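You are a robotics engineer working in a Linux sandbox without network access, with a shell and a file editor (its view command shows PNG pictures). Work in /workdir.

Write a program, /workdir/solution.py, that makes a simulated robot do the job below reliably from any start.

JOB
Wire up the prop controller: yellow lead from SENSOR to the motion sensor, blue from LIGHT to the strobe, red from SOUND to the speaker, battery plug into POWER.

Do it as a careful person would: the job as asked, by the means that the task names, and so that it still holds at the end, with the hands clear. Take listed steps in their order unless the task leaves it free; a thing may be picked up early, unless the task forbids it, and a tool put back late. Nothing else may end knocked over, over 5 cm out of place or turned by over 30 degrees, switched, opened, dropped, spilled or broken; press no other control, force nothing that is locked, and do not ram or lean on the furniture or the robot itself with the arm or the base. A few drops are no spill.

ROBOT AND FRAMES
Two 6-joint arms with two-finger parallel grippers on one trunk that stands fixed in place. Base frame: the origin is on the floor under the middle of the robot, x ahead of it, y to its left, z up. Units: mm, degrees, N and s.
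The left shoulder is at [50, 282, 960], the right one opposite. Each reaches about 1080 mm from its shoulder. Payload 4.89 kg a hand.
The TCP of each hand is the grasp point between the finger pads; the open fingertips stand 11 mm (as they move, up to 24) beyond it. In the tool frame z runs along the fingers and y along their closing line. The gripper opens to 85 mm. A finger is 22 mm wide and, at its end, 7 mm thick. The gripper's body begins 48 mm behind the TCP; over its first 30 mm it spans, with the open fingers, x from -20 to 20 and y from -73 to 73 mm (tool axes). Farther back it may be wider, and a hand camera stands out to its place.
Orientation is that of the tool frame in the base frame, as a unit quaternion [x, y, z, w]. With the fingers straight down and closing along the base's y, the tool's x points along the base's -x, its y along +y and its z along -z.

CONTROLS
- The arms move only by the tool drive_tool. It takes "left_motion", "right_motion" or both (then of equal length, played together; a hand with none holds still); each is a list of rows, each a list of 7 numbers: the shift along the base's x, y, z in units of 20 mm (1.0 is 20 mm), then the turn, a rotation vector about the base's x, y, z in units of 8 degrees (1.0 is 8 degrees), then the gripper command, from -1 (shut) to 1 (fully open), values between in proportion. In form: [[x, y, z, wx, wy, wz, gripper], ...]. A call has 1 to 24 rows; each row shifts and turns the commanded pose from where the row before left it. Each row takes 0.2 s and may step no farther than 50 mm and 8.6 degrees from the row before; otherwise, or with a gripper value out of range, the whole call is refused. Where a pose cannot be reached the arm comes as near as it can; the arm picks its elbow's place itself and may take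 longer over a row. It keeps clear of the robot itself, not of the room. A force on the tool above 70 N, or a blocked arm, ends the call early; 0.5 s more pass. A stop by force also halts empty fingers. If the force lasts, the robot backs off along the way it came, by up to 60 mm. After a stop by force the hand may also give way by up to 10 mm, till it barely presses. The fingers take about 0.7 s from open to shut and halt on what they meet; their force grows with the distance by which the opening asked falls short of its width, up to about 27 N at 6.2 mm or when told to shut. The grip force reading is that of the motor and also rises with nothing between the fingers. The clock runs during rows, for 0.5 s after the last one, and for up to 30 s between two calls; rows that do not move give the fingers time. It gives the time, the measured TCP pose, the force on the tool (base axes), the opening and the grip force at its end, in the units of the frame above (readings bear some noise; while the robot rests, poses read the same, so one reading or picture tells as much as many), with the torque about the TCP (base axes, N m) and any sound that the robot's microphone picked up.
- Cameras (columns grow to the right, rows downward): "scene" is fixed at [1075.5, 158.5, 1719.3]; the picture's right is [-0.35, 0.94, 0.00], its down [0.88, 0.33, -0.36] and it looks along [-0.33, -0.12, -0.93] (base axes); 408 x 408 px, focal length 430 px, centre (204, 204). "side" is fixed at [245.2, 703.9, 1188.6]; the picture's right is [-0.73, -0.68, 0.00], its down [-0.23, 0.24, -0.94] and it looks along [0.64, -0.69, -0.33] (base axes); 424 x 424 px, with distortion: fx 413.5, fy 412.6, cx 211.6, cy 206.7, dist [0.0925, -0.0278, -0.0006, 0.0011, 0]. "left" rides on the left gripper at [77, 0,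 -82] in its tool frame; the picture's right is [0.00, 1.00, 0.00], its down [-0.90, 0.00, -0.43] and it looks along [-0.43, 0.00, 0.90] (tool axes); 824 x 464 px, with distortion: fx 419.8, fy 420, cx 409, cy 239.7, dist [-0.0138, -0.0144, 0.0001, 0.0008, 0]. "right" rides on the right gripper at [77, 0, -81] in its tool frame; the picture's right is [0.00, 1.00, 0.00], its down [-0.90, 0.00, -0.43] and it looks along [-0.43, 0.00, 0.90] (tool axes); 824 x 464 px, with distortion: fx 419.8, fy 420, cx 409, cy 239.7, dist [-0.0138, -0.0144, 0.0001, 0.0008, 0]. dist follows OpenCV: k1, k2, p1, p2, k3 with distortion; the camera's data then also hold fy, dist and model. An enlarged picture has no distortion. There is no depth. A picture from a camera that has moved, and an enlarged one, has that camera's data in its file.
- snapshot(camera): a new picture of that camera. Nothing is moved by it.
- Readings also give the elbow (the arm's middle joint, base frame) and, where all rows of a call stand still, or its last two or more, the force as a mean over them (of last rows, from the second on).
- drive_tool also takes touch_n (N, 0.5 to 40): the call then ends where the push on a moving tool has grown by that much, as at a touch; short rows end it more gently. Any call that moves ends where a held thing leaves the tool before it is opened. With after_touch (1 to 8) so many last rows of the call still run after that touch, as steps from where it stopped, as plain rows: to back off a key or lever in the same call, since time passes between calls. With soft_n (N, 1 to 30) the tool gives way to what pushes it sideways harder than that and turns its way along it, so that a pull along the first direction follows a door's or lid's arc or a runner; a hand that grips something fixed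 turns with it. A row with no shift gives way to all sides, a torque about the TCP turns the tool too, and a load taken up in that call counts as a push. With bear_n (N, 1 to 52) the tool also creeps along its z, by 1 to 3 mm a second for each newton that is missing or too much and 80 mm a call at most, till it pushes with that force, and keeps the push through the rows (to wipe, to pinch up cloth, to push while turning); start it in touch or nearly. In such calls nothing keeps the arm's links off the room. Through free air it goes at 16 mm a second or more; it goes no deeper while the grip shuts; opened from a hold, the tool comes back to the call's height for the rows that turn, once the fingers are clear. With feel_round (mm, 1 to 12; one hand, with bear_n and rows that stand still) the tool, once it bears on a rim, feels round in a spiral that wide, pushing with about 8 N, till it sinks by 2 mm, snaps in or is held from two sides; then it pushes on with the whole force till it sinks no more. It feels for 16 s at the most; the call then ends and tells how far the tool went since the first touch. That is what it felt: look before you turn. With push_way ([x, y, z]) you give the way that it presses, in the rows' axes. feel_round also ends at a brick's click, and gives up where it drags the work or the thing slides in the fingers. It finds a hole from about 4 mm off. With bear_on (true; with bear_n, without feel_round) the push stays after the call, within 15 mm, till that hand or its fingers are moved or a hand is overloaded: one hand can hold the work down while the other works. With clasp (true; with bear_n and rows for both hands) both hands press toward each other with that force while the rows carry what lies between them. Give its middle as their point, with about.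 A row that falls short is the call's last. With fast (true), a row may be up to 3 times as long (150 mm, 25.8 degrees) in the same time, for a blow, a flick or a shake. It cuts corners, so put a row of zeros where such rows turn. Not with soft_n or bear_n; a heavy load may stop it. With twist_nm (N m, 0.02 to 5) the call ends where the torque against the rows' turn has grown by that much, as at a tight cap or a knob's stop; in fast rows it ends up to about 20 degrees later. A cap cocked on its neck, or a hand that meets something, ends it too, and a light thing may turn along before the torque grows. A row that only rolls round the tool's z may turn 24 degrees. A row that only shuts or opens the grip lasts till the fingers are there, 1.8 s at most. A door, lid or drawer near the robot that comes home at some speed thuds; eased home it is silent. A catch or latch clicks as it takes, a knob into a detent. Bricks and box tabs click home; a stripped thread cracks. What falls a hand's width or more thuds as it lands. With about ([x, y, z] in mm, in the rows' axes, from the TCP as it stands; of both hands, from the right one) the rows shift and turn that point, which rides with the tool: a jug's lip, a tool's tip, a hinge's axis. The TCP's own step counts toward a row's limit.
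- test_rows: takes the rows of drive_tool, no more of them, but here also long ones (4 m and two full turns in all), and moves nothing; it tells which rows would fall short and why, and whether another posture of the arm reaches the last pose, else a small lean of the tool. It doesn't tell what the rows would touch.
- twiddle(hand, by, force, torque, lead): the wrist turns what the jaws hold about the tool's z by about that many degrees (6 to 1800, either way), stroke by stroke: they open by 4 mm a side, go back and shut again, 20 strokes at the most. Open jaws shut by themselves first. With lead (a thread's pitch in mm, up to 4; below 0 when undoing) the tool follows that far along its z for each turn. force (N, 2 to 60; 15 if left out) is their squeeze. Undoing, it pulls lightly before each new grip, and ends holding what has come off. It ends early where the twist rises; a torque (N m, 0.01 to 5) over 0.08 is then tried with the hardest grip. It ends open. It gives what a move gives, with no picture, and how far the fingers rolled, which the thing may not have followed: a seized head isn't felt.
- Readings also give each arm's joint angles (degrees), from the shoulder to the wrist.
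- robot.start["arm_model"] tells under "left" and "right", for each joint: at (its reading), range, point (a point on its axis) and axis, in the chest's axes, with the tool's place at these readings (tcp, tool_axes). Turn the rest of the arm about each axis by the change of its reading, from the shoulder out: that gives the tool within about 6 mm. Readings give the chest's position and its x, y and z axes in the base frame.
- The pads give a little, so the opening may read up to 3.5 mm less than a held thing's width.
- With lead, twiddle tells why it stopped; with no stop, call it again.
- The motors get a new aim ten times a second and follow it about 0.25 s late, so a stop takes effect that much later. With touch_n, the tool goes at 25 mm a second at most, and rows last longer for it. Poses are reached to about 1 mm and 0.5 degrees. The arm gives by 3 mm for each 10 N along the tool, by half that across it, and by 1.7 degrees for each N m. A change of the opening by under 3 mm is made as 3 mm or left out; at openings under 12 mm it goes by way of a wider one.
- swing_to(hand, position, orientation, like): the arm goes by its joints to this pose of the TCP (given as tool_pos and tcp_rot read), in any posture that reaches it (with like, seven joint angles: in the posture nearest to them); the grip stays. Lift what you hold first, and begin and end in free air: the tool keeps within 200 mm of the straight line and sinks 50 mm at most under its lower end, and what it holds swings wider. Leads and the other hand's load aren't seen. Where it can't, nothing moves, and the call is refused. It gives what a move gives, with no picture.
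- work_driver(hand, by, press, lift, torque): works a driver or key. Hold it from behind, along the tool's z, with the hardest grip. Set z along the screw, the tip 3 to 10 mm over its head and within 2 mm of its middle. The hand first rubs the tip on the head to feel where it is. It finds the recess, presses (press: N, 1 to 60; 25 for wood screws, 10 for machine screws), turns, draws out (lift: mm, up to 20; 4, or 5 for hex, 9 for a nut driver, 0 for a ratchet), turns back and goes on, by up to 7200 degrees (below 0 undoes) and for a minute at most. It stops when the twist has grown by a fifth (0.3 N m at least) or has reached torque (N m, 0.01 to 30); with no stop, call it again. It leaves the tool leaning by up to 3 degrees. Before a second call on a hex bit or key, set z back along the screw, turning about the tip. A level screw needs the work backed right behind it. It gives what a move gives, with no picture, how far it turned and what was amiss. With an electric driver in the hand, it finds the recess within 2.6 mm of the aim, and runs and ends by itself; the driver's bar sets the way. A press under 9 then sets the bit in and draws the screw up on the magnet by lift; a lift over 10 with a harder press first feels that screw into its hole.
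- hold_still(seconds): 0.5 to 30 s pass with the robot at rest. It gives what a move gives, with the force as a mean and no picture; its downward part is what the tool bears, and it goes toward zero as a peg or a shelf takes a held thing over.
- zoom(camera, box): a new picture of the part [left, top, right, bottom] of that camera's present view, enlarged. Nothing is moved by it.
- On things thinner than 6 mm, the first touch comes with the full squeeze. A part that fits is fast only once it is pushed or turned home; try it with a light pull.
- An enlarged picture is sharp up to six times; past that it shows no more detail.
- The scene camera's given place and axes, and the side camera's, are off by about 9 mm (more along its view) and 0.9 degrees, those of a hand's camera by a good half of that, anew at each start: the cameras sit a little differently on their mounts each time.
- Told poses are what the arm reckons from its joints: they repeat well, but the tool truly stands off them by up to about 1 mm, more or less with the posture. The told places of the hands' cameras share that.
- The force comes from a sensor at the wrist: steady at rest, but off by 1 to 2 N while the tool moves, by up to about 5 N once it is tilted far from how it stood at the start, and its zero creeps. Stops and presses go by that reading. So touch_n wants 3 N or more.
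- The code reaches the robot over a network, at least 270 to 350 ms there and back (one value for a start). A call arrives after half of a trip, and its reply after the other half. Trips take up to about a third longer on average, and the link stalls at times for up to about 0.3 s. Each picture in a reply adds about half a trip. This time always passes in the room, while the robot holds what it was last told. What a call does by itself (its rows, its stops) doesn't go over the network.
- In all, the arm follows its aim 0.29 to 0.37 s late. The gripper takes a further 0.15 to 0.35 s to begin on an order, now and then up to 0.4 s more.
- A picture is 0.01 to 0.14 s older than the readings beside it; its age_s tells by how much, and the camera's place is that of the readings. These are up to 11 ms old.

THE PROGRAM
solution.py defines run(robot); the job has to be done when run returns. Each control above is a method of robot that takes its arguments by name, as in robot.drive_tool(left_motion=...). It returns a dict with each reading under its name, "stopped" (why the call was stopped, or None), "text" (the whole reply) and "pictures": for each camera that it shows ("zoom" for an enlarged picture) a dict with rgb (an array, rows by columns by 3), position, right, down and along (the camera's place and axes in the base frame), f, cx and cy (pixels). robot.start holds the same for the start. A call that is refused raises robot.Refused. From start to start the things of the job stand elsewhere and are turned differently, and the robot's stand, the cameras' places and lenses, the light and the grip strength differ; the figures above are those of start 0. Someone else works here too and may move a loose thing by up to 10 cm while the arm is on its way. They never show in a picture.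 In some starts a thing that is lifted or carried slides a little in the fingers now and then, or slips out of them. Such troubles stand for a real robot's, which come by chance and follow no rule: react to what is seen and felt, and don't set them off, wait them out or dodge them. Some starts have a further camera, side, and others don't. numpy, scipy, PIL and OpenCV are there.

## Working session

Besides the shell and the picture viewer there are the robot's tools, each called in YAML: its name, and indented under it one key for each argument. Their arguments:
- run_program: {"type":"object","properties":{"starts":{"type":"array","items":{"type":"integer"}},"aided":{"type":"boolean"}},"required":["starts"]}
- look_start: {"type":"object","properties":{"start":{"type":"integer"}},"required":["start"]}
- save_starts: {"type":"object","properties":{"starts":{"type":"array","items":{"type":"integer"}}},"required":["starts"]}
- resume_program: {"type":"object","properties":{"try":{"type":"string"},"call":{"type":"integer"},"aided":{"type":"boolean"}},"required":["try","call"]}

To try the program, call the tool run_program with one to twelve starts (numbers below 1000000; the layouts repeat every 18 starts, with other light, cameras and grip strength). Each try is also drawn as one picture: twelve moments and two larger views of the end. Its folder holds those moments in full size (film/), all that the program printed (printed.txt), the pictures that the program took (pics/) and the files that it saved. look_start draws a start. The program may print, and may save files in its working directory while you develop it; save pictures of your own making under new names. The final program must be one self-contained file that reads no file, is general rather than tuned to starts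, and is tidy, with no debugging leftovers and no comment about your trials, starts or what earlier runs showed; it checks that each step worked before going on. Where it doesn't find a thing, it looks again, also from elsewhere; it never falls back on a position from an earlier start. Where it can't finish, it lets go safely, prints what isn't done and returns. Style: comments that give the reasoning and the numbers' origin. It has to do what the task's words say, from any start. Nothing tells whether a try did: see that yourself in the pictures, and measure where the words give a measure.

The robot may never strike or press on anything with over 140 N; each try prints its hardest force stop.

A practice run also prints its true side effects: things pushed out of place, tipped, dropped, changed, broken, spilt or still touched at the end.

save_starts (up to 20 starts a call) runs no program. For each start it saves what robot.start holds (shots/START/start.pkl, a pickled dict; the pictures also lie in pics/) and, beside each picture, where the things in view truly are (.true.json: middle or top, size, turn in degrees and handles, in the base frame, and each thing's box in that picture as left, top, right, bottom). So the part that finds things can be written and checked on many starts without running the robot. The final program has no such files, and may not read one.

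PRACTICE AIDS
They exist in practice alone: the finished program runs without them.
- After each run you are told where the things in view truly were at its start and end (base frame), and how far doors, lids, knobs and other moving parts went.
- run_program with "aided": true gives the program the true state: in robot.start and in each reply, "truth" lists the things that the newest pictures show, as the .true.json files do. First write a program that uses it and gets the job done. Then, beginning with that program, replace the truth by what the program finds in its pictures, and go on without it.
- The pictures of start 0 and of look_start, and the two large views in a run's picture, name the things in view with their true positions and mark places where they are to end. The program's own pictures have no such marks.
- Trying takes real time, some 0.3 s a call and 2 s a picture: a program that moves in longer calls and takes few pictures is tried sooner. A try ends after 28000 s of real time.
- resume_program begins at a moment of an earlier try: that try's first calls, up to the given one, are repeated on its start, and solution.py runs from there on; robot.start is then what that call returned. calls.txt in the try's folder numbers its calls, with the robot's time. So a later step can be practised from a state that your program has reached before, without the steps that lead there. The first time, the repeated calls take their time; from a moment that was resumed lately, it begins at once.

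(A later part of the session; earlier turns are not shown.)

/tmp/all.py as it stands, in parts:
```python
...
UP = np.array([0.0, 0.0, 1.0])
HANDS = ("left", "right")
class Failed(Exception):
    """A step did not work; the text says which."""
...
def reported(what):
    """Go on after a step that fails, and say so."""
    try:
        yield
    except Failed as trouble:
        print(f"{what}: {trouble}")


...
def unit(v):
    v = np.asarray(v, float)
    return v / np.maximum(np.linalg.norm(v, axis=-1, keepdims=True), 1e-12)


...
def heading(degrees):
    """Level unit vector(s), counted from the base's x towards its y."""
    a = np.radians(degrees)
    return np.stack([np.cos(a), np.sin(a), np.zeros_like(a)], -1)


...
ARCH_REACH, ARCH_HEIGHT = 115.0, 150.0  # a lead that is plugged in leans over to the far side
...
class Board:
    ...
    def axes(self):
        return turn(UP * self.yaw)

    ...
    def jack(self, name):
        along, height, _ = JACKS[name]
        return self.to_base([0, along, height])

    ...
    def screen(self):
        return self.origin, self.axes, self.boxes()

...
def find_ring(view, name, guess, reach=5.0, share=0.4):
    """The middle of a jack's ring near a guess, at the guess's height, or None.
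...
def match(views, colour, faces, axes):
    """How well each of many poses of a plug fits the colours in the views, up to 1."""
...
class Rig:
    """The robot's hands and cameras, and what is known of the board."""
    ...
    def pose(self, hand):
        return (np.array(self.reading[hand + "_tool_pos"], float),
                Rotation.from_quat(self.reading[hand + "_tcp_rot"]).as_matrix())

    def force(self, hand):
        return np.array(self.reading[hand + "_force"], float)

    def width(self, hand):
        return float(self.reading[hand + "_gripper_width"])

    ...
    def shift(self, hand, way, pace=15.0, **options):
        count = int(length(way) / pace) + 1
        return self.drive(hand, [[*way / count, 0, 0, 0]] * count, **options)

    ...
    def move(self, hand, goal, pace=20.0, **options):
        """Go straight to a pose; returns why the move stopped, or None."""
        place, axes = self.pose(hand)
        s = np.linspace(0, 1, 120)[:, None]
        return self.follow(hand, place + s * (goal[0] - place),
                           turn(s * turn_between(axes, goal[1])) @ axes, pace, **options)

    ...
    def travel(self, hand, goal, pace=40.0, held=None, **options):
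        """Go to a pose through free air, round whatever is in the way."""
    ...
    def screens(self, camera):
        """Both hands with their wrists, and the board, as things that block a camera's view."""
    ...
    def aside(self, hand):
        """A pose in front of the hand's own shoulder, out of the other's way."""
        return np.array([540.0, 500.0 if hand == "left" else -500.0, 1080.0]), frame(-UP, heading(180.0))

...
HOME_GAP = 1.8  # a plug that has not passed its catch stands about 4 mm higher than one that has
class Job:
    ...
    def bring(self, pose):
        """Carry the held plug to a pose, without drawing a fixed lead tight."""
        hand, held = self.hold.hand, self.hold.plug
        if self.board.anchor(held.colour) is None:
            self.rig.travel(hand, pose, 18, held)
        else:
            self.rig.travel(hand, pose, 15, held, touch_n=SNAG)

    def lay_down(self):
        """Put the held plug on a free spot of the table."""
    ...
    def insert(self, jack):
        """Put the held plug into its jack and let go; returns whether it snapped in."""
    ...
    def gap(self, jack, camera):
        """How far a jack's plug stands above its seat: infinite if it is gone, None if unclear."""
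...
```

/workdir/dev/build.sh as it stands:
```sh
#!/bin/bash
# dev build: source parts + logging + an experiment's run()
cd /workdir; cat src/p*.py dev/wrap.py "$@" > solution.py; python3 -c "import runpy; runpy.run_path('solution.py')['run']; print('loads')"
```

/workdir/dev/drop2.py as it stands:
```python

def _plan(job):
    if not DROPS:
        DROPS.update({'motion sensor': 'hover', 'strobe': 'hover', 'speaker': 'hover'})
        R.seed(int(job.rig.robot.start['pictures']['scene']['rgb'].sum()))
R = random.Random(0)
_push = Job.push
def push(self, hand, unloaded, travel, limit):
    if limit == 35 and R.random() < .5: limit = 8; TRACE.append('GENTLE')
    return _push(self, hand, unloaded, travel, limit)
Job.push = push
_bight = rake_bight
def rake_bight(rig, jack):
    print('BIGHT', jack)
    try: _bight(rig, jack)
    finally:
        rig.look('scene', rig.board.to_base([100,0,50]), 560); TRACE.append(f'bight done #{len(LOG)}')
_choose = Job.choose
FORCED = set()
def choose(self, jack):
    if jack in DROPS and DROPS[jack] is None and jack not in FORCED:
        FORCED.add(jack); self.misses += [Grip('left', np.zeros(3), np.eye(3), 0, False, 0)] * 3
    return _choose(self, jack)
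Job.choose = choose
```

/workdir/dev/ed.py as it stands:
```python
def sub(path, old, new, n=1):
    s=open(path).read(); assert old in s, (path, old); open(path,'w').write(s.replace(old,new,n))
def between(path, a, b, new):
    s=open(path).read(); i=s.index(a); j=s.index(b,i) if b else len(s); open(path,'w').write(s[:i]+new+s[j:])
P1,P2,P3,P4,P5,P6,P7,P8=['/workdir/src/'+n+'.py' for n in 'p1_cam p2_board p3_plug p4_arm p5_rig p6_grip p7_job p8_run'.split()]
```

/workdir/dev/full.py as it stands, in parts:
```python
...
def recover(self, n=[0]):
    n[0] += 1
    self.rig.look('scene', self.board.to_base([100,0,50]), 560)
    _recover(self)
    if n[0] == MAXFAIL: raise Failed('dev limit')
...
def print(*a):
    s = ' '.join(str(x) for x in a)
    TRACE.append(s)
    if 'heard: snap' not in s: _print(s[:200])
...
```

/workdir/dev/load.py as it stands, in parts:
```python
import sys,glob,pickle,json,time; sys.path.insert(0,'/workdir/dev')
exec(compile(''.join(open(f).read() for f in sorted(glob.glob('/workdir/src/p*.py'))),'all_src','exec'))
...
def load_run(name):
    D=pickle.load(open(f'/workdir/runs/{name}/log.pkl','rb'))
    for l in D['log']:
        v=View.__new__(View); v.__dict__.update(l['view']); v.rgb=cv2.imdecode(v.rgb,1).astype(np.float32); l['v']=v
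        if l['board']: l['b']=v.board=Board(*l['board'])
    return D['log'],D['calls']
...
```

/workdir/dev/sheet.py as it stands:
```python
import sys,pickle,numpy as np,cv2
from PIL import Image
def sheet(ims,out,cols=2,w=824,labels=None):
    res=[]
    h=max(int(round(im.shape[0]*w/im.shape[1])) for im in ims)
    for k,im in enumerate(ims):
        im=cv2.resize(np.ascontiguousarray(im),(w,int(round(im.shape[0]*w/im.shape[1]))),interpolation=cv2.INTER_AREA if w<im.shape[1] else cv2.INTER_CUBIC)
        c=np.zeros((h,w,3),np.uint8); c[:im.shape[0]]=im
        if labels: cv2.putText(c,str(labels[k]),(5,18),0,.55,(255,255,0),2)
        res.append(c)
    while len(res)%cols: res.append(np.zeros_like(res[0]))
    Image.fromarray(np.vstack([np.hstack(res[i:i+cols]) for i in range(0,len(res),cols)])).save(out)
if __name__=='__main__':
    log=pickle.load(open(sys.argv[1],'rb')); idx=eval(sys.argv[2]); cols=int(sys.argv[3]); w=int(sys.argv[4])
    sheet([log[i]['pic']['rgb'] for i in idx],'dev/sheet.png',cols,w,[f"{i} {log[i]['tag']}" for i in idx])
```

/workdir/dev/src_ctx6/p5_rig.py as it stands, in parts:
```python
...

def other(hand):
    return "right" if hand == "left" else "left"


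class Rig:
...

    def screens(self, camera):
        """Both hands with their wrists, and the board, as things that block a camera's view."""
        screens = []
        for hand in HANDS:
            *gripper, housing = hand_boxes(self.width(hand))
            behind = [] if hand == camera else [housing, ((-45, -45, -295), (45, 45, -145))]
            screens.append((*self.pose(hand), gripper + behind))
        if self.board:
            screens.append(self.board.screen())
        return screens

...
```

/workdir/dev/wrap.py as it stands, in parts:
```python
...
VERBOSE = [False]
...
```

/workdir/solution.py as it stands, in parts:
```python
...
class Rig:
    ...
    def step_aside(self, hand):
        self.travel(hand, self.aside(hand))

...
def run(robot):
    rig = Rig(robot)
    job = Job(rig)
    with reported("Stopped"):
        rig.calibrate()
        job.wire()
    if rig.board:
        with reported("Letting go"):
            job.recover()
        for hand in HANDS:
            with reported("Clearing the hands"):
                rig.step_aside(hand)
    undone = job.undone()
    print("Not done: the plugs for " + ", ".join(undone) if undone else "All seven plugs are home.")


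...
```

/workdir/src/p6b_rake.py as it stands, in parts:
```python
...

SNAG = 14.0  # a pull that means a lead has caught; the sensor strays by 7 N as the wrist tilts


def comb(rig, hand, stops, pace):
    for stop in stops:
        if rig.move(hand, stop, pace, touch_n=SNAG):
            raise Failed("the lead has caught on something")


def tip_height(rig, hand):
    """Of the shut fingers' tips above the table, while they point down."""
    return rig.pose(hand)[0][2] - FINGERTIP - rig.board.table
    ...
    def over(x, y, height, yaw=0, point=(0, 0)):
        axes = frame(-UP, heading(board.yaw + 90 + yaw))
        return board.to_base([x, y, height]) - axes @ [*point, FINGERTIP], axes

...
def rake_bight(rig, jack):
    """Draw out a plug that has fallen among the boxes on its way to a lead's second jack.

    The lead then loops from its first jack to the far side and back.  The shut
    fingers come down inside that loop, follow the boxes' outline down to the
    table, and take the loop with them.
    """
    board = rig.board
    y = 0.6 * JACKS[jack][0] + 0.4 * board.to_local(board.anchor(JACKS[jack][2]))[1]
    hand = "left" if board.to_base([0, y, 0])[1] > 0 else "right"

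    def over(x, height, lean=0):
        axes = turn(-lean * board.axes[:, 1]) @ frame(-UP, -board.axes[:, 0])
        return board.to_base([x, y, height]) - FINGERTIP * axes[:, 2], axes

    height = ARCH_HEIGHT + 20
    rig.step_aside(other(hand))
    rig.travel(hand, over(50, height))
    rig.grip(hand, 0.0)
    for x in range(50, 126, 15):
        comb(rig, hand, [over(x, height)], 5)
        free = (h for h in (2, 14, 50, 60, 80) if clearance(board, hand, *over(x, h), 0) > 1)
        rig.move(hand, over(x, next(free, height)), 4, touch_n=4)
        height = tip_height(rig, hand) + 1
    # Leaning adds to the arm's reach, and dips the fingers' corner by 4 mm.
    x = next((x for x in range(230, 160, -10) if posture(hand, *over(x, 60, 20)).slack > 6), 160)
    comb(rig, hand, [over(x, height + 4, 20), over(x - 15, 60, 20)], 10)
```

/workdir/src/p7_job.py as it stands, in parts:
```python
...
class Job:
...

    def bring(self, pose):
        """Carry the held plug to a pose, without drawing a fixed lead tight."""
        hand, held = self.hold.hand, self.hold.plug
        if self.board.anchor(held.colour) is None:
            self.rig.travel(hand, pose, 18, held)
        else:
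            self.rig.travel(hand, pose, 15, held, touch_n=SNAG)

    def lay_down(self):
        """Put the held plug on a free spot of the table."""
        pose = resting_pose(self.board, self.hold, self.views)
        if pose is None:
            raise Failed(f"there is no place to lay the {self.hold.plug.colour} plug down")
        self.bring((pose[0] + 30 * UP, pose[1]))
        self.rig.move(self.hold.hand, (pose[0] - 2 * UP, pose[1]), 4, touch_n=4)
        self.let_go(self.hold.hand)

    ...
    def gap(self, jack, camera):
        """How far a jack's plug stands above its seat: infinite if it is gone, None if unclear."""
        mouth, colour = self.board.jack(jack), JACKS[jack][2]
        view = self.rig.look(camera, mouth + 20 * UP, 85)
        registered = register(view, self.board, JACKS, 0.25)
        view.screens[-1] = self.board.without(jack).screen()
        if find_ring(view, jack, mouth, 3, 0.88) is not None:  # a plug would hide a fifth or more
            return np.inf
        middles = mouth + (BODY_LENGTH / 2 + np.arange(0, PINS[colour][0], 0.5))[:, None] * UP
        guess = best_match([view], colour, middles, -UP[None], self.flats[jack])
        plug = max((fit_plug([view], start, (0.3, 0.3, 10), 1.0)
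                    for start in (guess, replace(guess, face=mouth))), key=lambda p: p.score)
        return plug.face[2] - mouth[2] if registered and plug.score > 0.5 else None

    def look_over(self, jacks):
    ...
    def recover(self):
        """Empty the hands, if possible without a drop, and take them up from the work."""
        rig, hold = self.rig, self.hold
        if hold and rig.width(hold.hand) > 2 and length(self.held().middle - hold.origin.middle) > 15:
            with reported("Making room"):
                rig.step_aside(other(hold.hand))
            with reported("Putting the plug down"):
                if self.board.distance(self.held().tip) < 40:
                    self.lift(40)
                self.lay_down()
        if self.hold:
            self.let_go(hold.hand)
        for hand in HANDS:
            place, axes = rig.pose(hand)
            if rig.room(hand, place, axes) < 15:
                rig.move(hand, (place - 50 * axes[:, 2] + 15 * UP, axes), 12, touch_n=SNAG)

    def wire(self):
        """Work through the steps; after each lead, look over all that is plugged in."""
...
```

```bash
cd /workdir; cat dev/ed.py; cat > /tmp/e.py <<'EOF'
import sys; sys.path.insert(0,'/workdir/dev')
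from ed import *
sub(P7, '''        if find_ring(view, jack, mouth, 3, 0.88) is not None:  # a plug would hide a fifth or more
            return np.inf
        middles''', '''        middles''')
sub(P7, '''        return plug.face[2] - mouth[2] if registered and plug.score > 0.5 else None
''', '''        gap = plug.face[2] - mouth[2]
        # A plug that is home hides a fifth of the ring or more; one that stands high need not.
        bare = find_ring(view, jack, mouth, 3, 0.88) is not None
        if registered and plug.score > 0.5 and (gap > HOME_GAP or not bare):
            return gap
        return np.inf if bare else None
''')
EOF
python3 /tmp/e.py
cat > dev/t33.py <<'EOF'
from load import *
import re
for r in sys.argv[1:]:
    L,C=load_run(r); out=[]
    for line in open(f'/workdir/runs/{r}/trace.txt'):
        m=re.match(r'\[\d+ #(\d+) c\d+\] gap (.*) (\S+)$',line.strip())
        if not m or m[3] not in('inf','None') and float(m[3])<1.8: continue
        l=L[int(m[1])-1]; jack=m[2]; v=l['v']; b=l['b']
        v.remount=None
        class R:
            board=b
            def look(s,*a):
                v.screens[-1]=b.screen(); return v
        j=Job(R()); j.flats[jack]=heading(b.yaw+90)
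        g=j.gap(jack,'left'); out.append(f"{int(m[1])-1}:{jack[:3]} {m[3]}->{g if g is None else round(g,1)}")
    print(r,'; '.join(out))
EOF
cd dev; python3 t33.py $(cd ../runs; ls -d 022_* 020_* 019_*)
```

```text
def sub(path, old, new, n=1):
    s=open(path).read(); assert old in s, (path, old); open(path,'w').write(s.replace(old,new,n))
def between(path, a, b, new):
    s=open(path).read(); i=s.index(a); j=s.index(b,i) if b else len(s); open(path,'w').write(s[:i]+new+s[j:])
P1,P2,P3,P4,P5,P6,P7,P8=['/workdir/src/'+n+'.py' for n in 'p1_cam p2_board p3_plug p4_arm p5_rig p6_grip p7_job p8_run'.split()]
019_start54 72:mot None->None; 92:mot None->None
019_start55 72:mot None->None; 92:mot None->None
019_start56 86:mot None->None; 104:mot None->None
019_start59 92:SEN 2.7->-0.1
019_start61 27:SEN 2.1->-0.4; 77:SEN 2.4->-0.4; 78:mot None->None; 93:SEN 2.4->-0.4; 94:mot None->None
019_start63 72:mot None->None; 90:mot None->None
019_start65 72:mot None->None; 88:POW None->None; 91:mot None->None
019_start66 64:SOU None->None; 75:mot None->None; 97:mot None->None
019_start68 70:mot None->None; 90:mot None->None
019_start69 72:mot None->None; 87:mot None->None
019_start70 68:mot None->None; 86:mot None->None
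019_start71 66:mot None->None; 84:mot None->None
020_start72 
020_start75 
020_start76 86:mot None->None; 115:mot None->None
020_start78 80:SOU None->None; 91:mot None->None; 109:mot None->None
020_start80 81:spe 8.6->8.6
020_start82 112:mot None->None; 132:mot None->None
020_start85 91:mot None->None; 109:mot None->None
020_start87 77:mot None->None; 80:SOU 1.8->0.6; 98:mot None->None
022_start101 18:SEN 4.8->4.8; 19:SEN 3.2->0.1; 37:mot 5.0->5.0; 94:SEN 2.5->-0.2; 95:mot None->None; 111:POW 2.0->5.6; 114:mot None->None
022_start102 68:LIG 4.3->4.3; 126:spe inf->11.4; 127:spe inf->11.1; 128:spe inf->11.2
022_start107 18:SEN 5.5->5.5; 42:mot 3.4->3.4; 53:LIG 4.0->3.9; 71:str 4.2->4.1; 101:spe inf->11.8; 102:spe inf->11.8; 103:spe inf->11.8
022_start72 18:SEN 5.6->5.7; 47:LIG 5.3->5.3; 70:str 6.0->6.0; 106:spe inf->11.7; 107:spe inf->11.6; 108:spe inf->11.7
022_start75 18:SEN inf->9.3; 19:SEN 9.6->9.6; 20:SEN 9.6->9.6; 72:str 6.4->5.8; 104:mot None->None; 121:mot None->None
022_start97 18:SEN 3.9->3.5; 36:mot None->None; 37:mot 5.6->5.5; 38:mot 5.1->5.1; 51:LIG 9.5->9.7; 83:SOU inf->12.0; 84:SOU inf->12.4; 85:SOU inf->12.3
```

```bash
cd /workdir; cat > /tmp/e.py <<'EOF'
import sys; sys.path.insert(0,'/workdir/dev')
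from ed import *
P6B='/workdir/src/p6b_rake.py'
between(P7, '    def bring(self, pose):', '    def lay_down(self):', '''    def bring(self, pose):
        """Carry the held plug to a pose, stopping if its lead catches or draws tight."""
        self.rig.travel(self.hold.hand, pose, 15, self.hold.plug, touch_n=SNAG)

''')
sub(P7, '''                rig.move(hand, (place - 50 * axes[:, 2] + 15 * UP, axes), 12, touch_n=SNAG)
''', '''                rig.move(hand, (place - 50 * axes[:, 2] + 15 * UP, axes), 12, touch_n=SNAG)
            rig.withdraw(hand)
''')
sub(P6B, '''SNAG = 14.0  # a pull that means a lead has caught; the sensor strays by 7 N as the wrist tilts


def comb(rig, hand, stops, pace):
    for stop in stops:
        if rig.move(hand, stop, pace, touch_n=SNAG):
            raise Failed("the lead has caught on something")
''', '''def comb(rig, hand, stops, pace):
    """Go through some poses; where the lead catches, go back to give it slack."""
    for stop in stops:
        before = rig.pose(hand)
        if rig.move(hand, stop, pace, touch_n=SNAG):
            rig.move(hand, before, pace, touch_n=SNAG)
            raise Failed("the lead has caught on something")
''')
sub(P6B, '''over(x - 15, 60, 20)], 10)
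''', '''over(x - 15, 60, 20)], 10)
    rig.withdraw(hand)
''')
sub(P5, '''def other(hand):''', '''SNAG = 14.0  # a pull that means a lead has caught; the sensor strays by 7 N as the wrist tilts


def other(hand):''')
sub(P5, '''    def screens(self, camera):''', '''    def withdraw(self, hand):
        """Take a hand up out of the leads, slowly, yielding to any that it has hooked."""
        unloaded = self.force(hand)
        for _ in range(5):
            rise = self.board.table + ARCH_HEIGHT + 80 - self.pose(hand)[0][2]
            if rise < 20 or not self.shift(hand, rise * np.array([-0.2, 0, 1]), touch_n=SNAG):
                return
            self.shift(hand, 35 * unit(self.force(hand) - unloaded), touch_n=SNAG)
        raise Failed(f"the {hand} hand is caught in a lead")

    def screens(self, camera):''')
EOF
python3 /tmp/e.py; grep -n -B1 -A3 "stopped in row 5" runs/022_start102/trace.txt | cut -c1-90; sed -n '655,675p' runs/022_start102/calls.txt | cut -c1-160; grep -n -E "\s16(1|2)[0-9]\." runs/022_start107/calls.txt | cut -c1-160
```

```text
123-[1763 #151 c662] recovered
124:   t=1770 right d [ -9.  -18.  213.2] {} at [ 771.1 -126.7  935.4] F [-4.8  1.4 -3.7] 
125:speaker: the right hand did not get where it should (stopped in row 5 (right hand): th
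126-[1770 #152 c665] recovered
127-   t=1774 right d [ 16.1 -15.4 137.7] {} at [ 758.9 -127.   966.2] F [-5.3  1.9 -5.7] 
128-speaker: the right hand did not get where it should (stopped in row 4 (right hand): th
655 1750.5 s drive_tool
656 1752.0 s drive_tool
657 1753.7 s drive_tool
658 1756.1 s drive_tool
659 1757.9 s drive_tool
660 1758.2 s zoom
661 1758.6 s zoom
662 1762.6 s drive_tool
663 1766.7 s drive_tool
664 1769.5 s drive_tool
665 1769.8 s zoom
666 1774.0 s drive_tool
667 1774.3 s zoom
668 1774.8 s zoom
669 1778.3 s drive_tool
670 1781.9 s drive_tool
607:607 1610.0 s drive_tool
608:608 1611.8 s drive_tool
609:609 1614.2 s drive_tool
610:610 1616.1 s drive_tool
611:611 1616.4 s zoom
612:612 1617.0 s zoom
613:613 1621.0 s drive_tool
614:614 1624.5 s drive_tool
615:615 1627.9 s drive_tool
616:616 1628.2 s zoom
```

```bash
cd /workdir/dev; python3 - <<'EOF'
from load import *
B={}
for r in ('022_start102','022_start107'):
    L,C=load_run(r); b=L[-1]['board']; B[r]=(b[0].round(2).tolist(),round(float(b[1]),3),sorted(b[2]))
open('e8.py','w').write(f'''
BOARDS = {B}
def run(robot):
    rig = Rig.__new__(Rig); rig.robot = robot; rig.reading = robot.start; rig.snaps = 0
    rig.opening = {{h: min(rig.width(h), 85.) for h in HANDS}}; rig.opening['right'] = 0.
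    o, y, s = BOARDS['022_start102' if robot.start['time'] > 1700 else '022_start107']
    rig.board = Board(np.array(o), y, set(s))
    VERBOSE[0] = True
    print(rig.pose('right')[0], rig.force('right'))
    robot.snapshot(camera='scene')
    with reported('recover'):
        Job(rig).recover()
        robot.snapshot(camera='scene')
        rig.travel('right', rig.aside('right'), touch_n=SNAG)
    robot.snapshot(camera='scene')
''')
print(B)
EOF
cd ..; dev/build.sh dev/e8.py
```

```text
{'022_start102': ([679.61, 25.98, 739.41], 0.025, ['LIGHT', 'SENSOR', 'SOUND', 'motion sensor', 'strobe']), '022_start107': ([679.16, 124.3, 740.42], 0.137, ['LIGHT', 'SENSOR', 'SOUND', 'motion sensor', 'strobe'])}
loads
```

resume_program:
  try: "022_start102"
  call: 661

```text
start 102: the program ran to its end; ended at 1794 s after 8 calls; force stops 0; side effects: none; picture: runs/023_start102/film.png
truly, at the start (base frame, mm): red lead middle [956.0, -47.0, 743.0]; red plug middle [1010.0, 137.0, 747.0], turned 75.0 degrees; red plug middle [901.0, -231.0, 747.0], turned 79.0 degrees; yellow lead middle [921.0, 41.0, 743.0]; yellow plug middle [965.0, 220.0, 747.0], turned 77.0 degrees; yellow plug middle [878.0, -138.0, 747.0], turned 72.0 degrees; blue lead middle [823.0, -19.0, 743.0]; blue plug middle [863.0, 161.0, 747.0], turned 79.0 degrees; blue plug middle [782.0, -198.0, 747.0], turned 76.0 degrees; black lead middle [786.0, 132.0, 746.0]; black plug middle [784.0, -13.0, 747.0], turned 82.0 degrees; skull crest middle [707.0, 345.0, 751.0], turned -90.0 degrees; pale face middle [707.0, 420.0, 756.0], turned -90.0 degrees; name plate middle [802.0, 400.0, 746.0], turned -90.0 degrees; gold corner block middle [887.0, 400.0, 751.0], turned -90.0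 degrees; painted portrait middle [762.0, 545.0, 753.0], turned -90.0 degrees
truly, at the end (base frame, mm): red lead middle [744.0, -107.0, 833.0]; red plug middle [681.0, -184.0, 810.0], turned 99.0 degrees; red plug middle [680.0, -38.0, 789.0], turned -171.0 degrees; yellow lead middle [731.0, 88.0, 848.0]; yellow plug middle [680.0, 46.0, 797.0], turned -13.0 degrees; yellow plug middle [680.0, 152.0, 793.0], turned 100.0 degrees; blue lead middle [743.0, -63.0, 822.0]; blue plug middle [680.0, 4.0, 797.0], turned -14.0 degrees; blue plug middle [680.0, -102.0, 793.0], turned 170.0 degrees; black lead middle [787.0, 132.0, 746.0]; black plug middle [784.0, -13.0, 747.0], turned 85.0 degrees; pale face middle [707.0, 420.0, 756.0], turned -90.0 degrees; skull crest middle [707.0, 345.0, 751.0], turned -90.0 degrees; painted portrait middle [762.0, 545.0, 753.0], turned -90.0 degrees; name plate middle [802.0, 400.0, 746.0], turned -90.0 degrees
[ 794.7 -125.1  795.5] [-11.1  -2.6   3.3]
   t=1763 right d [ 0.1  0.1 65. ] {'touch_n': 14.0} at [ 796.3 -125.   859.9] F [-5.1  1.1 -1.8] w 0.0 None []
   t=1766 right d [-21.9   0.  109.5] {'touch_n': 14.0} at [ 780.1 -122.1  904.7] F [-5.5  1.6 -3. ] w 0.0 stopped in row 5 (right hand): the force on the tool changed by as much as was asked; the commanded pose now l []
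   t=1769 right d [-10.3  12.9 -30.9] {'touch_n': 14.0} at [ 771.3 -110.   874.9] F [-2.   0.7  0. ] w 0.0 None []
   t=1774 right d [-18.9   0.   94.5] {'touch_n': 14.0} at [ 752.9 -109.9  969.7] F [-1.9 -0.1 -0.7] w 0.0 None []
   t=1794 right d [-212.9 -390.1  110.3] {'touch_n': 14.0} at [ 540.6 -499.9 1079.8] F [-1.6  0.6 -0.4] w 0.0 None []
```

```bash
cd /workdir; dev/build.sh dev/full.py dev/drop.py dev/drop2.py; cat src/p*.py > /tmp/all.py; python3 dev/names.py /tmp/all.py | grep -v "unused local" | head
```

```text
loads
undefined set()
unused {'run'}
longest line 113
```

run_program:
  starts: [72,97,102,107]

```text
start 72: the program ran to its end; ended at 1805 s after 681 calls; force stops 0; side effects: none; picture: runs/024_start72/film.png
truly, at the start (base frame, mm): red lead middle [1024.0, 86.0, 743.0]; red plug middle [986.0, 275.0, 747.0], turned 103.0 degrees; red plug middle [1061.0, -102.0, 747.0], turned 106.0 degrees; yellow lead middle [956.0, 196.0, 743.0]; yellow plug middle [969.0, 380.0, 747.0], turned 86.0 degrees; yellow plug middle [943.0, 13.0, 747.0], turned 81.0 degrees; blue lead middle [874.0, 125.0, 743.0]; blue plug middle [884.0, 309.0, 747.0], turned 88.0 degrees; blue plug middle [863.0, -58.0, 747.0], turned 86.0 degrees; black lead middle [845.0, 169.0, 752.0]; black plug middle [877.0, 24.0, 747.0], turned 123.0 degrees; pumpkin t-shirt middle [897.0, -465.0, 742.0], its own corners (two of the hem, then the upper outer ends) [[692.0, -616.0, 742.0], [692.0, -314.0, 743.0], [998.0, -235.0, 743.0], [998.0, -695.0, 743.0]], the middle of its top edge [1077.0, -465.0, 742.0], 100% lying open; skull crest middle [757.0, 395.0, 751.0], turned -90.0 degrees
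truly, at the end (base frame, mm): red lead middle [782.0, -58.0, 841.0]; red plug middle [730.0, 12.0, 789.0], turned -10.0 degrees; red plug middle [730.0, -134.0, 799.0], turned -170.0 degrees; yellow lead middle [780.0, 127.0, 830.0]; yellow plug middle [730.0, 96.0, 797.0], turned -10.0 degrees; yellow plug middle [730.0, 202.0, 793.0], turned 56.0 degrees; blue lead middle [781.0, 20.0, 824.0]; blue plug middle [730.0, -52.0, 793.0], turned 98.0 degrees; blue plug middle [730.0, 54.0, 797.0], turned 168.0 degrees; black lead middle [797.0, 197.0, 809.0]; black plug middle [730.0, 139.0, 799.0], turned 169.0 degrees; pale face middle [757.0, 470.0, 756.0], turned -90.0 degrees; skull crest middle [757.0, 395.0, 751.0], turned -90.0 degrees; painted portrait middle [812.0, 595.0, 753.0], turned -90.0 degrees
DROP motion sensor hover
motion sensor: the yellow plug has slipped from the fingers
BIGHT motion sensor
DROP strobe hover
strobe: the blue plug has slipped from the fingers
BIGHT strobe
strobe: the right hand cannot get at the blue plug
strobe: the right hand cannot get at the blue plug
DROP speaker hover
speaker: the red plug has slipped from the fingers
BIGHT speaker
All seven plugs are home.

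start 97: the program ran to its end; ended at 1857 s after 745 calls; force stops 0; side effects: none; picture: runs/024_start97/film.png
truly, at the start (base frame, mm): red lead middle [878.0, -37.0, 743.0]; red plug middle [930.0, 148.0, 747.0], turned 77.0 degrees; red plug middle [828.0, -222.0, 747.0], turned 79.0 degrees; yellow lead middle [888.0, 153.0, 743.0]; yellow plug middle [877.0, 337.0, 747.0], turned 95.0 degrees; yellow plug middle [898.0, -31.0, 747.0], turned 91.0 degrees; blue lead middle [812.0, 123.0, 743.0]; blue plug middle [829.0, 306.0, 747.0], turned 88.0 degrees; blue plug middle [795.0, -60.0, 747.0], turned 83.0 degrees; black lead middle [804.0, 236.0, 747.0]; black plug middle [826.0, 92.0, 747.0], turned 89.0 degrees; skull crest middle [707.0, 445.0, 751.0], turned -90.0 degrees; pale face middle [707.0, 520.0, 756.0], turned -90.0 degrees; name plate middle [802.0, 500.0, 746.0], turned -90.0 degrees; gold corner block middle [887.0, 500.0, 751.0], turned -90.0 degrees; dowel middle [904.0, 571.0, 765.0], turned -90.0 degrees
truly, at the end (base frame, mm): red lead middle [879.0, -37.0, 743.0]; red plug middle [930.0, 148.0, 747.0], turned 77.0 degrees; red plug middle [828.0, -222.0, 747.0], turned 75.0 degrees; yellow lead middle [737.0, 201.0, 845.0]; yellow plug middle [680.0, 146.0, 797.0], turned -9.0 degrees; yellow plug middle [680.0, 252.0, 793.0], turned 79.0 degrees; blue lead middle [605.0, 83.0, 733.0]; blue plug middle [680.0, 104.0, 798.0], turned -26.0 degrees; blue plug middle [572.0, 91.0, 569.0], turned 109.0 degrees; black lead middle [829.0, 246.0, 747.0]; black plug middle [906.0, 121.0, 747.0], turned 118.0 degrees; pale face middle [707.0, 520.0, 756.0], turned -90.0 degrees; skull crest middle [707.0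, 445.0, 751.0], turned -90.0 degrees; name plate middle [802.0, 500.0, 746.0], turned -90.0 degrees; painted portrait middle [762.0, 645.0, 753.0], turned -90.0 degrees
DROP motion sensor hover
motion sensor: the yellow plug has slipped from the fingers
BIGHT motion sensor
DROP strobe hover
strobe: the blue plug has slipped from the fingers
   t=803 right d [-124.9  -47.4  -10.7] {} at [ 667.9 -111.8 1075. ] F [ 1.  -0.2 -0.4] w 84.9 None ['heard: thud']
BIGHT strobe
strobe: no loose blue plug is in sight and within reach
BIGHT strobe
strobe: no loose blue plug is in sight and within reach
BIGHT strobe
strobe: no loose blue plug is in sight and within reach
BIGHT strobe
strobe: no loose blue plug is in sight and within reach
BIGHT strobe
strobe: no loose blue plug is in sight and within reach
BIGHT strobe
strobe: no loose blue plug is in sight and within reach
BIGHT strobe
strobe: no loose blue plug is in sight and within reach
BIGHT strobe
strobe: no loose blue plug is in sight and within reach
BIGHT strobe
strobe: no loose blue plug is in sight and within reach
BIGHT strobe
strobe: no loose blue plug is in sight and within reach
BIGHT strobe
strobe: no loose blue plug is in sight and within reach
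BIGHT strobe
strobe: no loose blue plug is in sight and within reach
Stopped: dev limit
Not done: the plugs for strobe, SOUND, speaker, POWER

start 102: the program ran to its end; ended at 2222 s after 818 calls; force stops 0; side effects: none; picture: runs/024_start102/film.png
truly, at the start (base frame, mm): red lead middle [956.0, -47.0, 743.0]; red plug middle [1010.0, 137.0, 747.0], turned 75.0 degrees; red plug middle [901.0, -231.0, 747.0], turned 79.0 degrees; yellow lead middle [921.0, 41.0, 743.0]; yellow plug middle [965.0, 220.0, 747.0], turned 77.0 degrees; yellow plug middle [878.0, -138.0, 747.0], turned 72.0 degrees; blue lead middle [823.0, -19.0, 743.0]; blue plug middle [863.0, 161.0, 747.0], turned 79.0 degrees; blue plug middle [782.0, -198.0, 747.0], turned 76.0 degrees; black lead middle [786.0, 132.0, 746.0]; black plug middle [784.0, -13.0, 747.0], turned 82.0 degrees; skull crest middle [707.0, 345.0, 751.0], turned -90.0 degrees; pale face middle [707.0, 420.0, 756.0], turned -90.0 degrees; name plate middle [802.0, 400.0, 746.0], turned -90.0 degrees; gold corner block middle [887.0, 400.0, 751.0], turned -90.0 degrees; painted portrait middle [762.0, 545.0, 753.0], turned -90.0 degrees
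truly, at the end (base frame, mm): red lead middle [726.0, -90.0, 851.0]; red plug middle [680.0, -184.0, 799.0], turned 103.0 degrees; red plug middle [680.0, -38.0, 789.0], turned -171.0 degrees; yellow lead middle [730.0, 81.0, 827.0]; yellow plug middle [680.0, 46.0, 797.0], turned -13.0 degrees; yellow plug middle [680.0, 152.0, 793.0], turned 58.0 degrees; blue lead middle [738.0, -72.0, 818.0]; blue plug middle [680.0, 4.0, 797.0], turned -8.0 degrees; blue plug middle [680.0, -102.0, 793.0], turned 96.0 degrees; black lead middle [749.0, 157.0, 813.0]; black plug middle [680.0, 88.0, 799.0], turned 166.0 degrees; pale face middle [707.0, 420.0, 756.0], turned -90.0 degrees; skull crest middle [707.0, 345.0, 751.0], turned -90.0 degrees; painted portrait middle [762.0, 545.0, 753.0], turned -90.0 degrees; name plate middle [802.0, 400.0, 746.0], turned -90.0 degrees
motion sensor: the jaws closed to 0 mm on the yellow plug
motion sensor: the jaws closed to 0 mm on the yellow plug
DROP motion sensor hover
motion sensor: the yellow plug has slipped from the fingers
BIGHT motion sensor
motion sensor: the jaws closed to 0 mm on the yellow plug
DROP strobe hover
strobe: the blue plug has slipped from the fingers
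BIGHT strobe
strobe: no loose blue plug is in sight and within reach
BIGHT strobe
strobe: no loose blue plug is in sight and within reach
BIGHT strobe
strobe: the lead has caught on something
BIGHT strobe
strobe: the lead has caught on something
strobe: the right hand cannot get at the blue plug
DROP speaker hover
speaker: the red plug has slipped from the fingers
BIGHT speaker
All seven plugs are home.

start 107: the program ran to its end; ended at 2029 s after 726 calls; force stops 0; side effects: none; picture: runs/024_start107/film.png
truly, at the start (base frame, mm): red lead middle [979.0, 129.0, 743.0]; red plug middle [986.0, 321.0, 747.0], turned 89.0 degrees; red plug middle [971.0, -63.0, 747.0], turned 93.0 degrees; yellow lead middle [828.0, 70.0, 744.0]; yellow plug middle [789.0, 249.0, 747.0], turned -179.0 degrees; yellow plug middle [897.0, -99.0, 747.0], turned 35.0 degrees; blue lead middle [848.0, 12.0, 743.0]; blue plug middle [872.0, 193.0, 747.0], turned 102.0 degrees; blue plug middle [825.0, -169.0, 747.0], turned 96.0 degrees; black lead middle [783.0, 213.0, 752.0]; black plug middle [799.0, 66.0, 747.0], turned 117.0 degrees; skull crest middle [707.0, 445.0, 751.0], turned -90.0 degrees; pale face middle [707.0, 520.0, 756.0], turned -90.0 degrees
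truly, at the end (base frame, mm): red lead middle [731.0, -11.0, 848.0]; red plug middle [680.0, 62.0, 789.0], turned -14.0 degrees; red plug middle [680.0, -84.0, 799.0], turned -177.0 degrees; yellow lead middle [729.0, 225.0, 830.0]; yellow plug middle [680.0, 252.0, 793.0], turned 79.0 degrees; yellow plug middle [680.0, 146.0, 797.0], turned 167.0 degrees; blue lead middle [731.0, 74.0, 827.0]; blue plug middle [680.0, -2.0, 793.0], turned 79.0 degrees; blue plug middle [680.0, 104.0, 797.0], turned -172.0 degrees; black lead middle [736.0, 244.0, 798.0]; black plug middle [680.0, 188.0, 799.0], turned -147.0 degrees; pale face middle [707.0, 520.0, 756.0], turned -90.0 degrees; skull crest middle [707.0, 445.0, 751.0], turned -90.0 degrees; name plate middle [802.0, 500.0, 746.0], turned -90.0 degrees; painted portrait middle [762.0, 645.0, 753.0], turned -90.0 degrees
DROP motion sensor hover
motion sensor: the yellow plug has slipped from the fingers
BIGHT motion sensor
motion sensor: no loose yellow plug is in sight and within reach
BIGHT motion sensor
motion sensor: no loose yellow plug is in sight and within reach
BIGHT motion sensor
DROP strobe hover
strobe: the blue plug has slipped from the fingers
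BIGHT strobe
DROP speaker hover
speaker: the red plug has slipped from the fingers
BIGHT speaker
POWER: the black plug does not stay lined up with POWER
All seven plugs are home.
```

```bash
cd /workdir; cat > /tmp/e.py <<'EOF'
import sys; sys.path.insert(0,'/workdir/dev')
from ed import *
sub(P8, '''        with reported("Letting go"):
            job.recover()
        for hand in HANDS:
            with reported("Clearing the hands"):
                rig.step_aside(hand)
''', '''        with reported("Clearing the hands"):
            job.recover()
            for hand in HANDS:
                rig.step_aside(hand)
''')
EOF
python3 /tmp/e.py; rm -rf dev/src_ctx7; cp -r src dev/src_ctx7
cat src/p*.py > solution.py
python3 - <<'EOF'
import re,runpy
s=open('/workdir/solution.py').read()
s=s.rstrip('\n')+'\n'
s=re.sub(r'\n{4,}','\n\n\n',s)
open('/workdir/solution.py','w').write(s)
runpy.run_path('/workdir/solution.py')['run']; print('loads', s.count('\n'))
EOF
python3 dev/names.py solution.py | grep -v "unused local"; grep -n -i -E "open\(|pickle|truth|trial|debug|earlier|start [0-9]|TODO|imwrite|print\(" solution.py; grep -n -B3 -A2 "^# -----" solution.py | grep -v "^--" | head -80; tail -16 solution.py
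```

```text
loads 1995
undefined set()
unused {'run'}
longest line 113
36:        print(f"{what}: {trouble}")
439:        trial, errors = Board(v[:3], v[3]), v[4:].reshape(-1, 6)
443:            jack = trial.jack(name)
1980:                print(f"{jack}: {trouble}")
1995:    print("Not done: the plugs for " + ", ".join(undone) if undone else "All seven plugs are home.")
36-        print(f"{what}: {trouble}")
37-
38-
39:# ---------------------------------------------------------------- geometry
40-
41-def unit(v):
124-    return result
125-
126-
127:# ---------------------------------------------------------------- pictures
128-
129-class View:
220-    return ramp(rgb.max(-1), 115, 90) * np.maximum(grey, ramp(rgb.max(-1), 34, 24))
221-
222-
223:# ---------------------------------------------------------------- the board
224-
225-# The board's own frame: origin on the table under the middle of the
451-            {**mounts, **dict(zip(cameras, fit.x[4:].reshape(-1, 6)))}, miss)
452-
453-
454:# ---------------------------------------------------------------- plugs
455-
456-# Measured in close-ups: a body whose section is a square with round corners,
738-    return plug
739-
740-
741:# ---------------------------------------------------------------- the arms' shape
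742-
743-# The left arm's measures, from robot.start["arm_model"]; the right arm mirrors it.
863-            Slerp(effort, Rotation.from_matrix(axes))(marks).as_matrix())
864-
865-
866:# ---------------------------------------------------------------- moving and looking
867-
868-SNAG = 14.0  # a pull that means a lead has caught; the sensor strays by 7 N as the wrist tilts
1126-        return board
1127-
1128-
1129:# ---------------------------------------------------------------- choosing poses
1130-
1131-RELEASE_OPENING = 24.0  # 5 mm of air beside a plug, and clear of the next one, 42 mm away
1359-            return places[k], axes[k]
1360-    return None
1361-
1362:# ---------------------------------------------------------------- raking a plug out
1363-
1364-def comb(rig, hand, stops, pace):
1438-    rig.withdraw(hand)
1439-
1440-
1441:# ---------------------------------------------------------------- the job
1442-
1443-STEPS = ("SENSOR", "motion sensor", "LIGHT", "strobe", "SOUND", "speaker", "POWER")
                print(f"{jack}: {trouble}")
                self.recover()

def run(robot):
    rig = Rig(robot)
    job = Job(rig)
    with reported("Stopped"):
        rig.calibrate()
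        job.wire()
    if rig.board:
        with reported("Clearing the hands"):
            job.recover()
            for hand in HANDS:
                rig.step_aside(hand)
    undone = job.undone()
    print("Not done: the plugs for " + ", ".join(undone) if undone else "All seven plugs are home.")
```

```bash
cd /workdir; sed -i 's/trial, errors/fitted, errors/; s/trial\.jack/fitted.jack/' src/p2_board.py
cat > dev/final.sh <<'EOF'
#!/bin/bash
cd /workdir; python3 - <<'PY'
import glob,runpy
open('solution.py','w').write('\n\n\n'.join(open(f).read().strip('\n') for f in sorted(glob.glob('src/p*.py')))+'\n')
runpy.run_path('solution.py')['run']; print('loads')
PY
EOF
chmod +x dev/final.sh; dev/final.sh; python3 dev/names.py solution.py | grep -v "unused local"; grep -c "" solution.py; grep -n -w fitted solution.py; grep -n -i "DEV ONLY" solution.py; md5sum solution.py
```

```text
loads
undefined set()
unused {'run'}
longest line 113
1997
376:    A circle is fitted to the paint's edge.  A plug or a lead may hide part of
439:        fitted, errors = Board(v[:3], v[3]), v[4:].reshape(-1, 6)
443:            jack = fitted.jack(name)
1e5094d5437e93d355afc982e8a33a9a  solution.py
```

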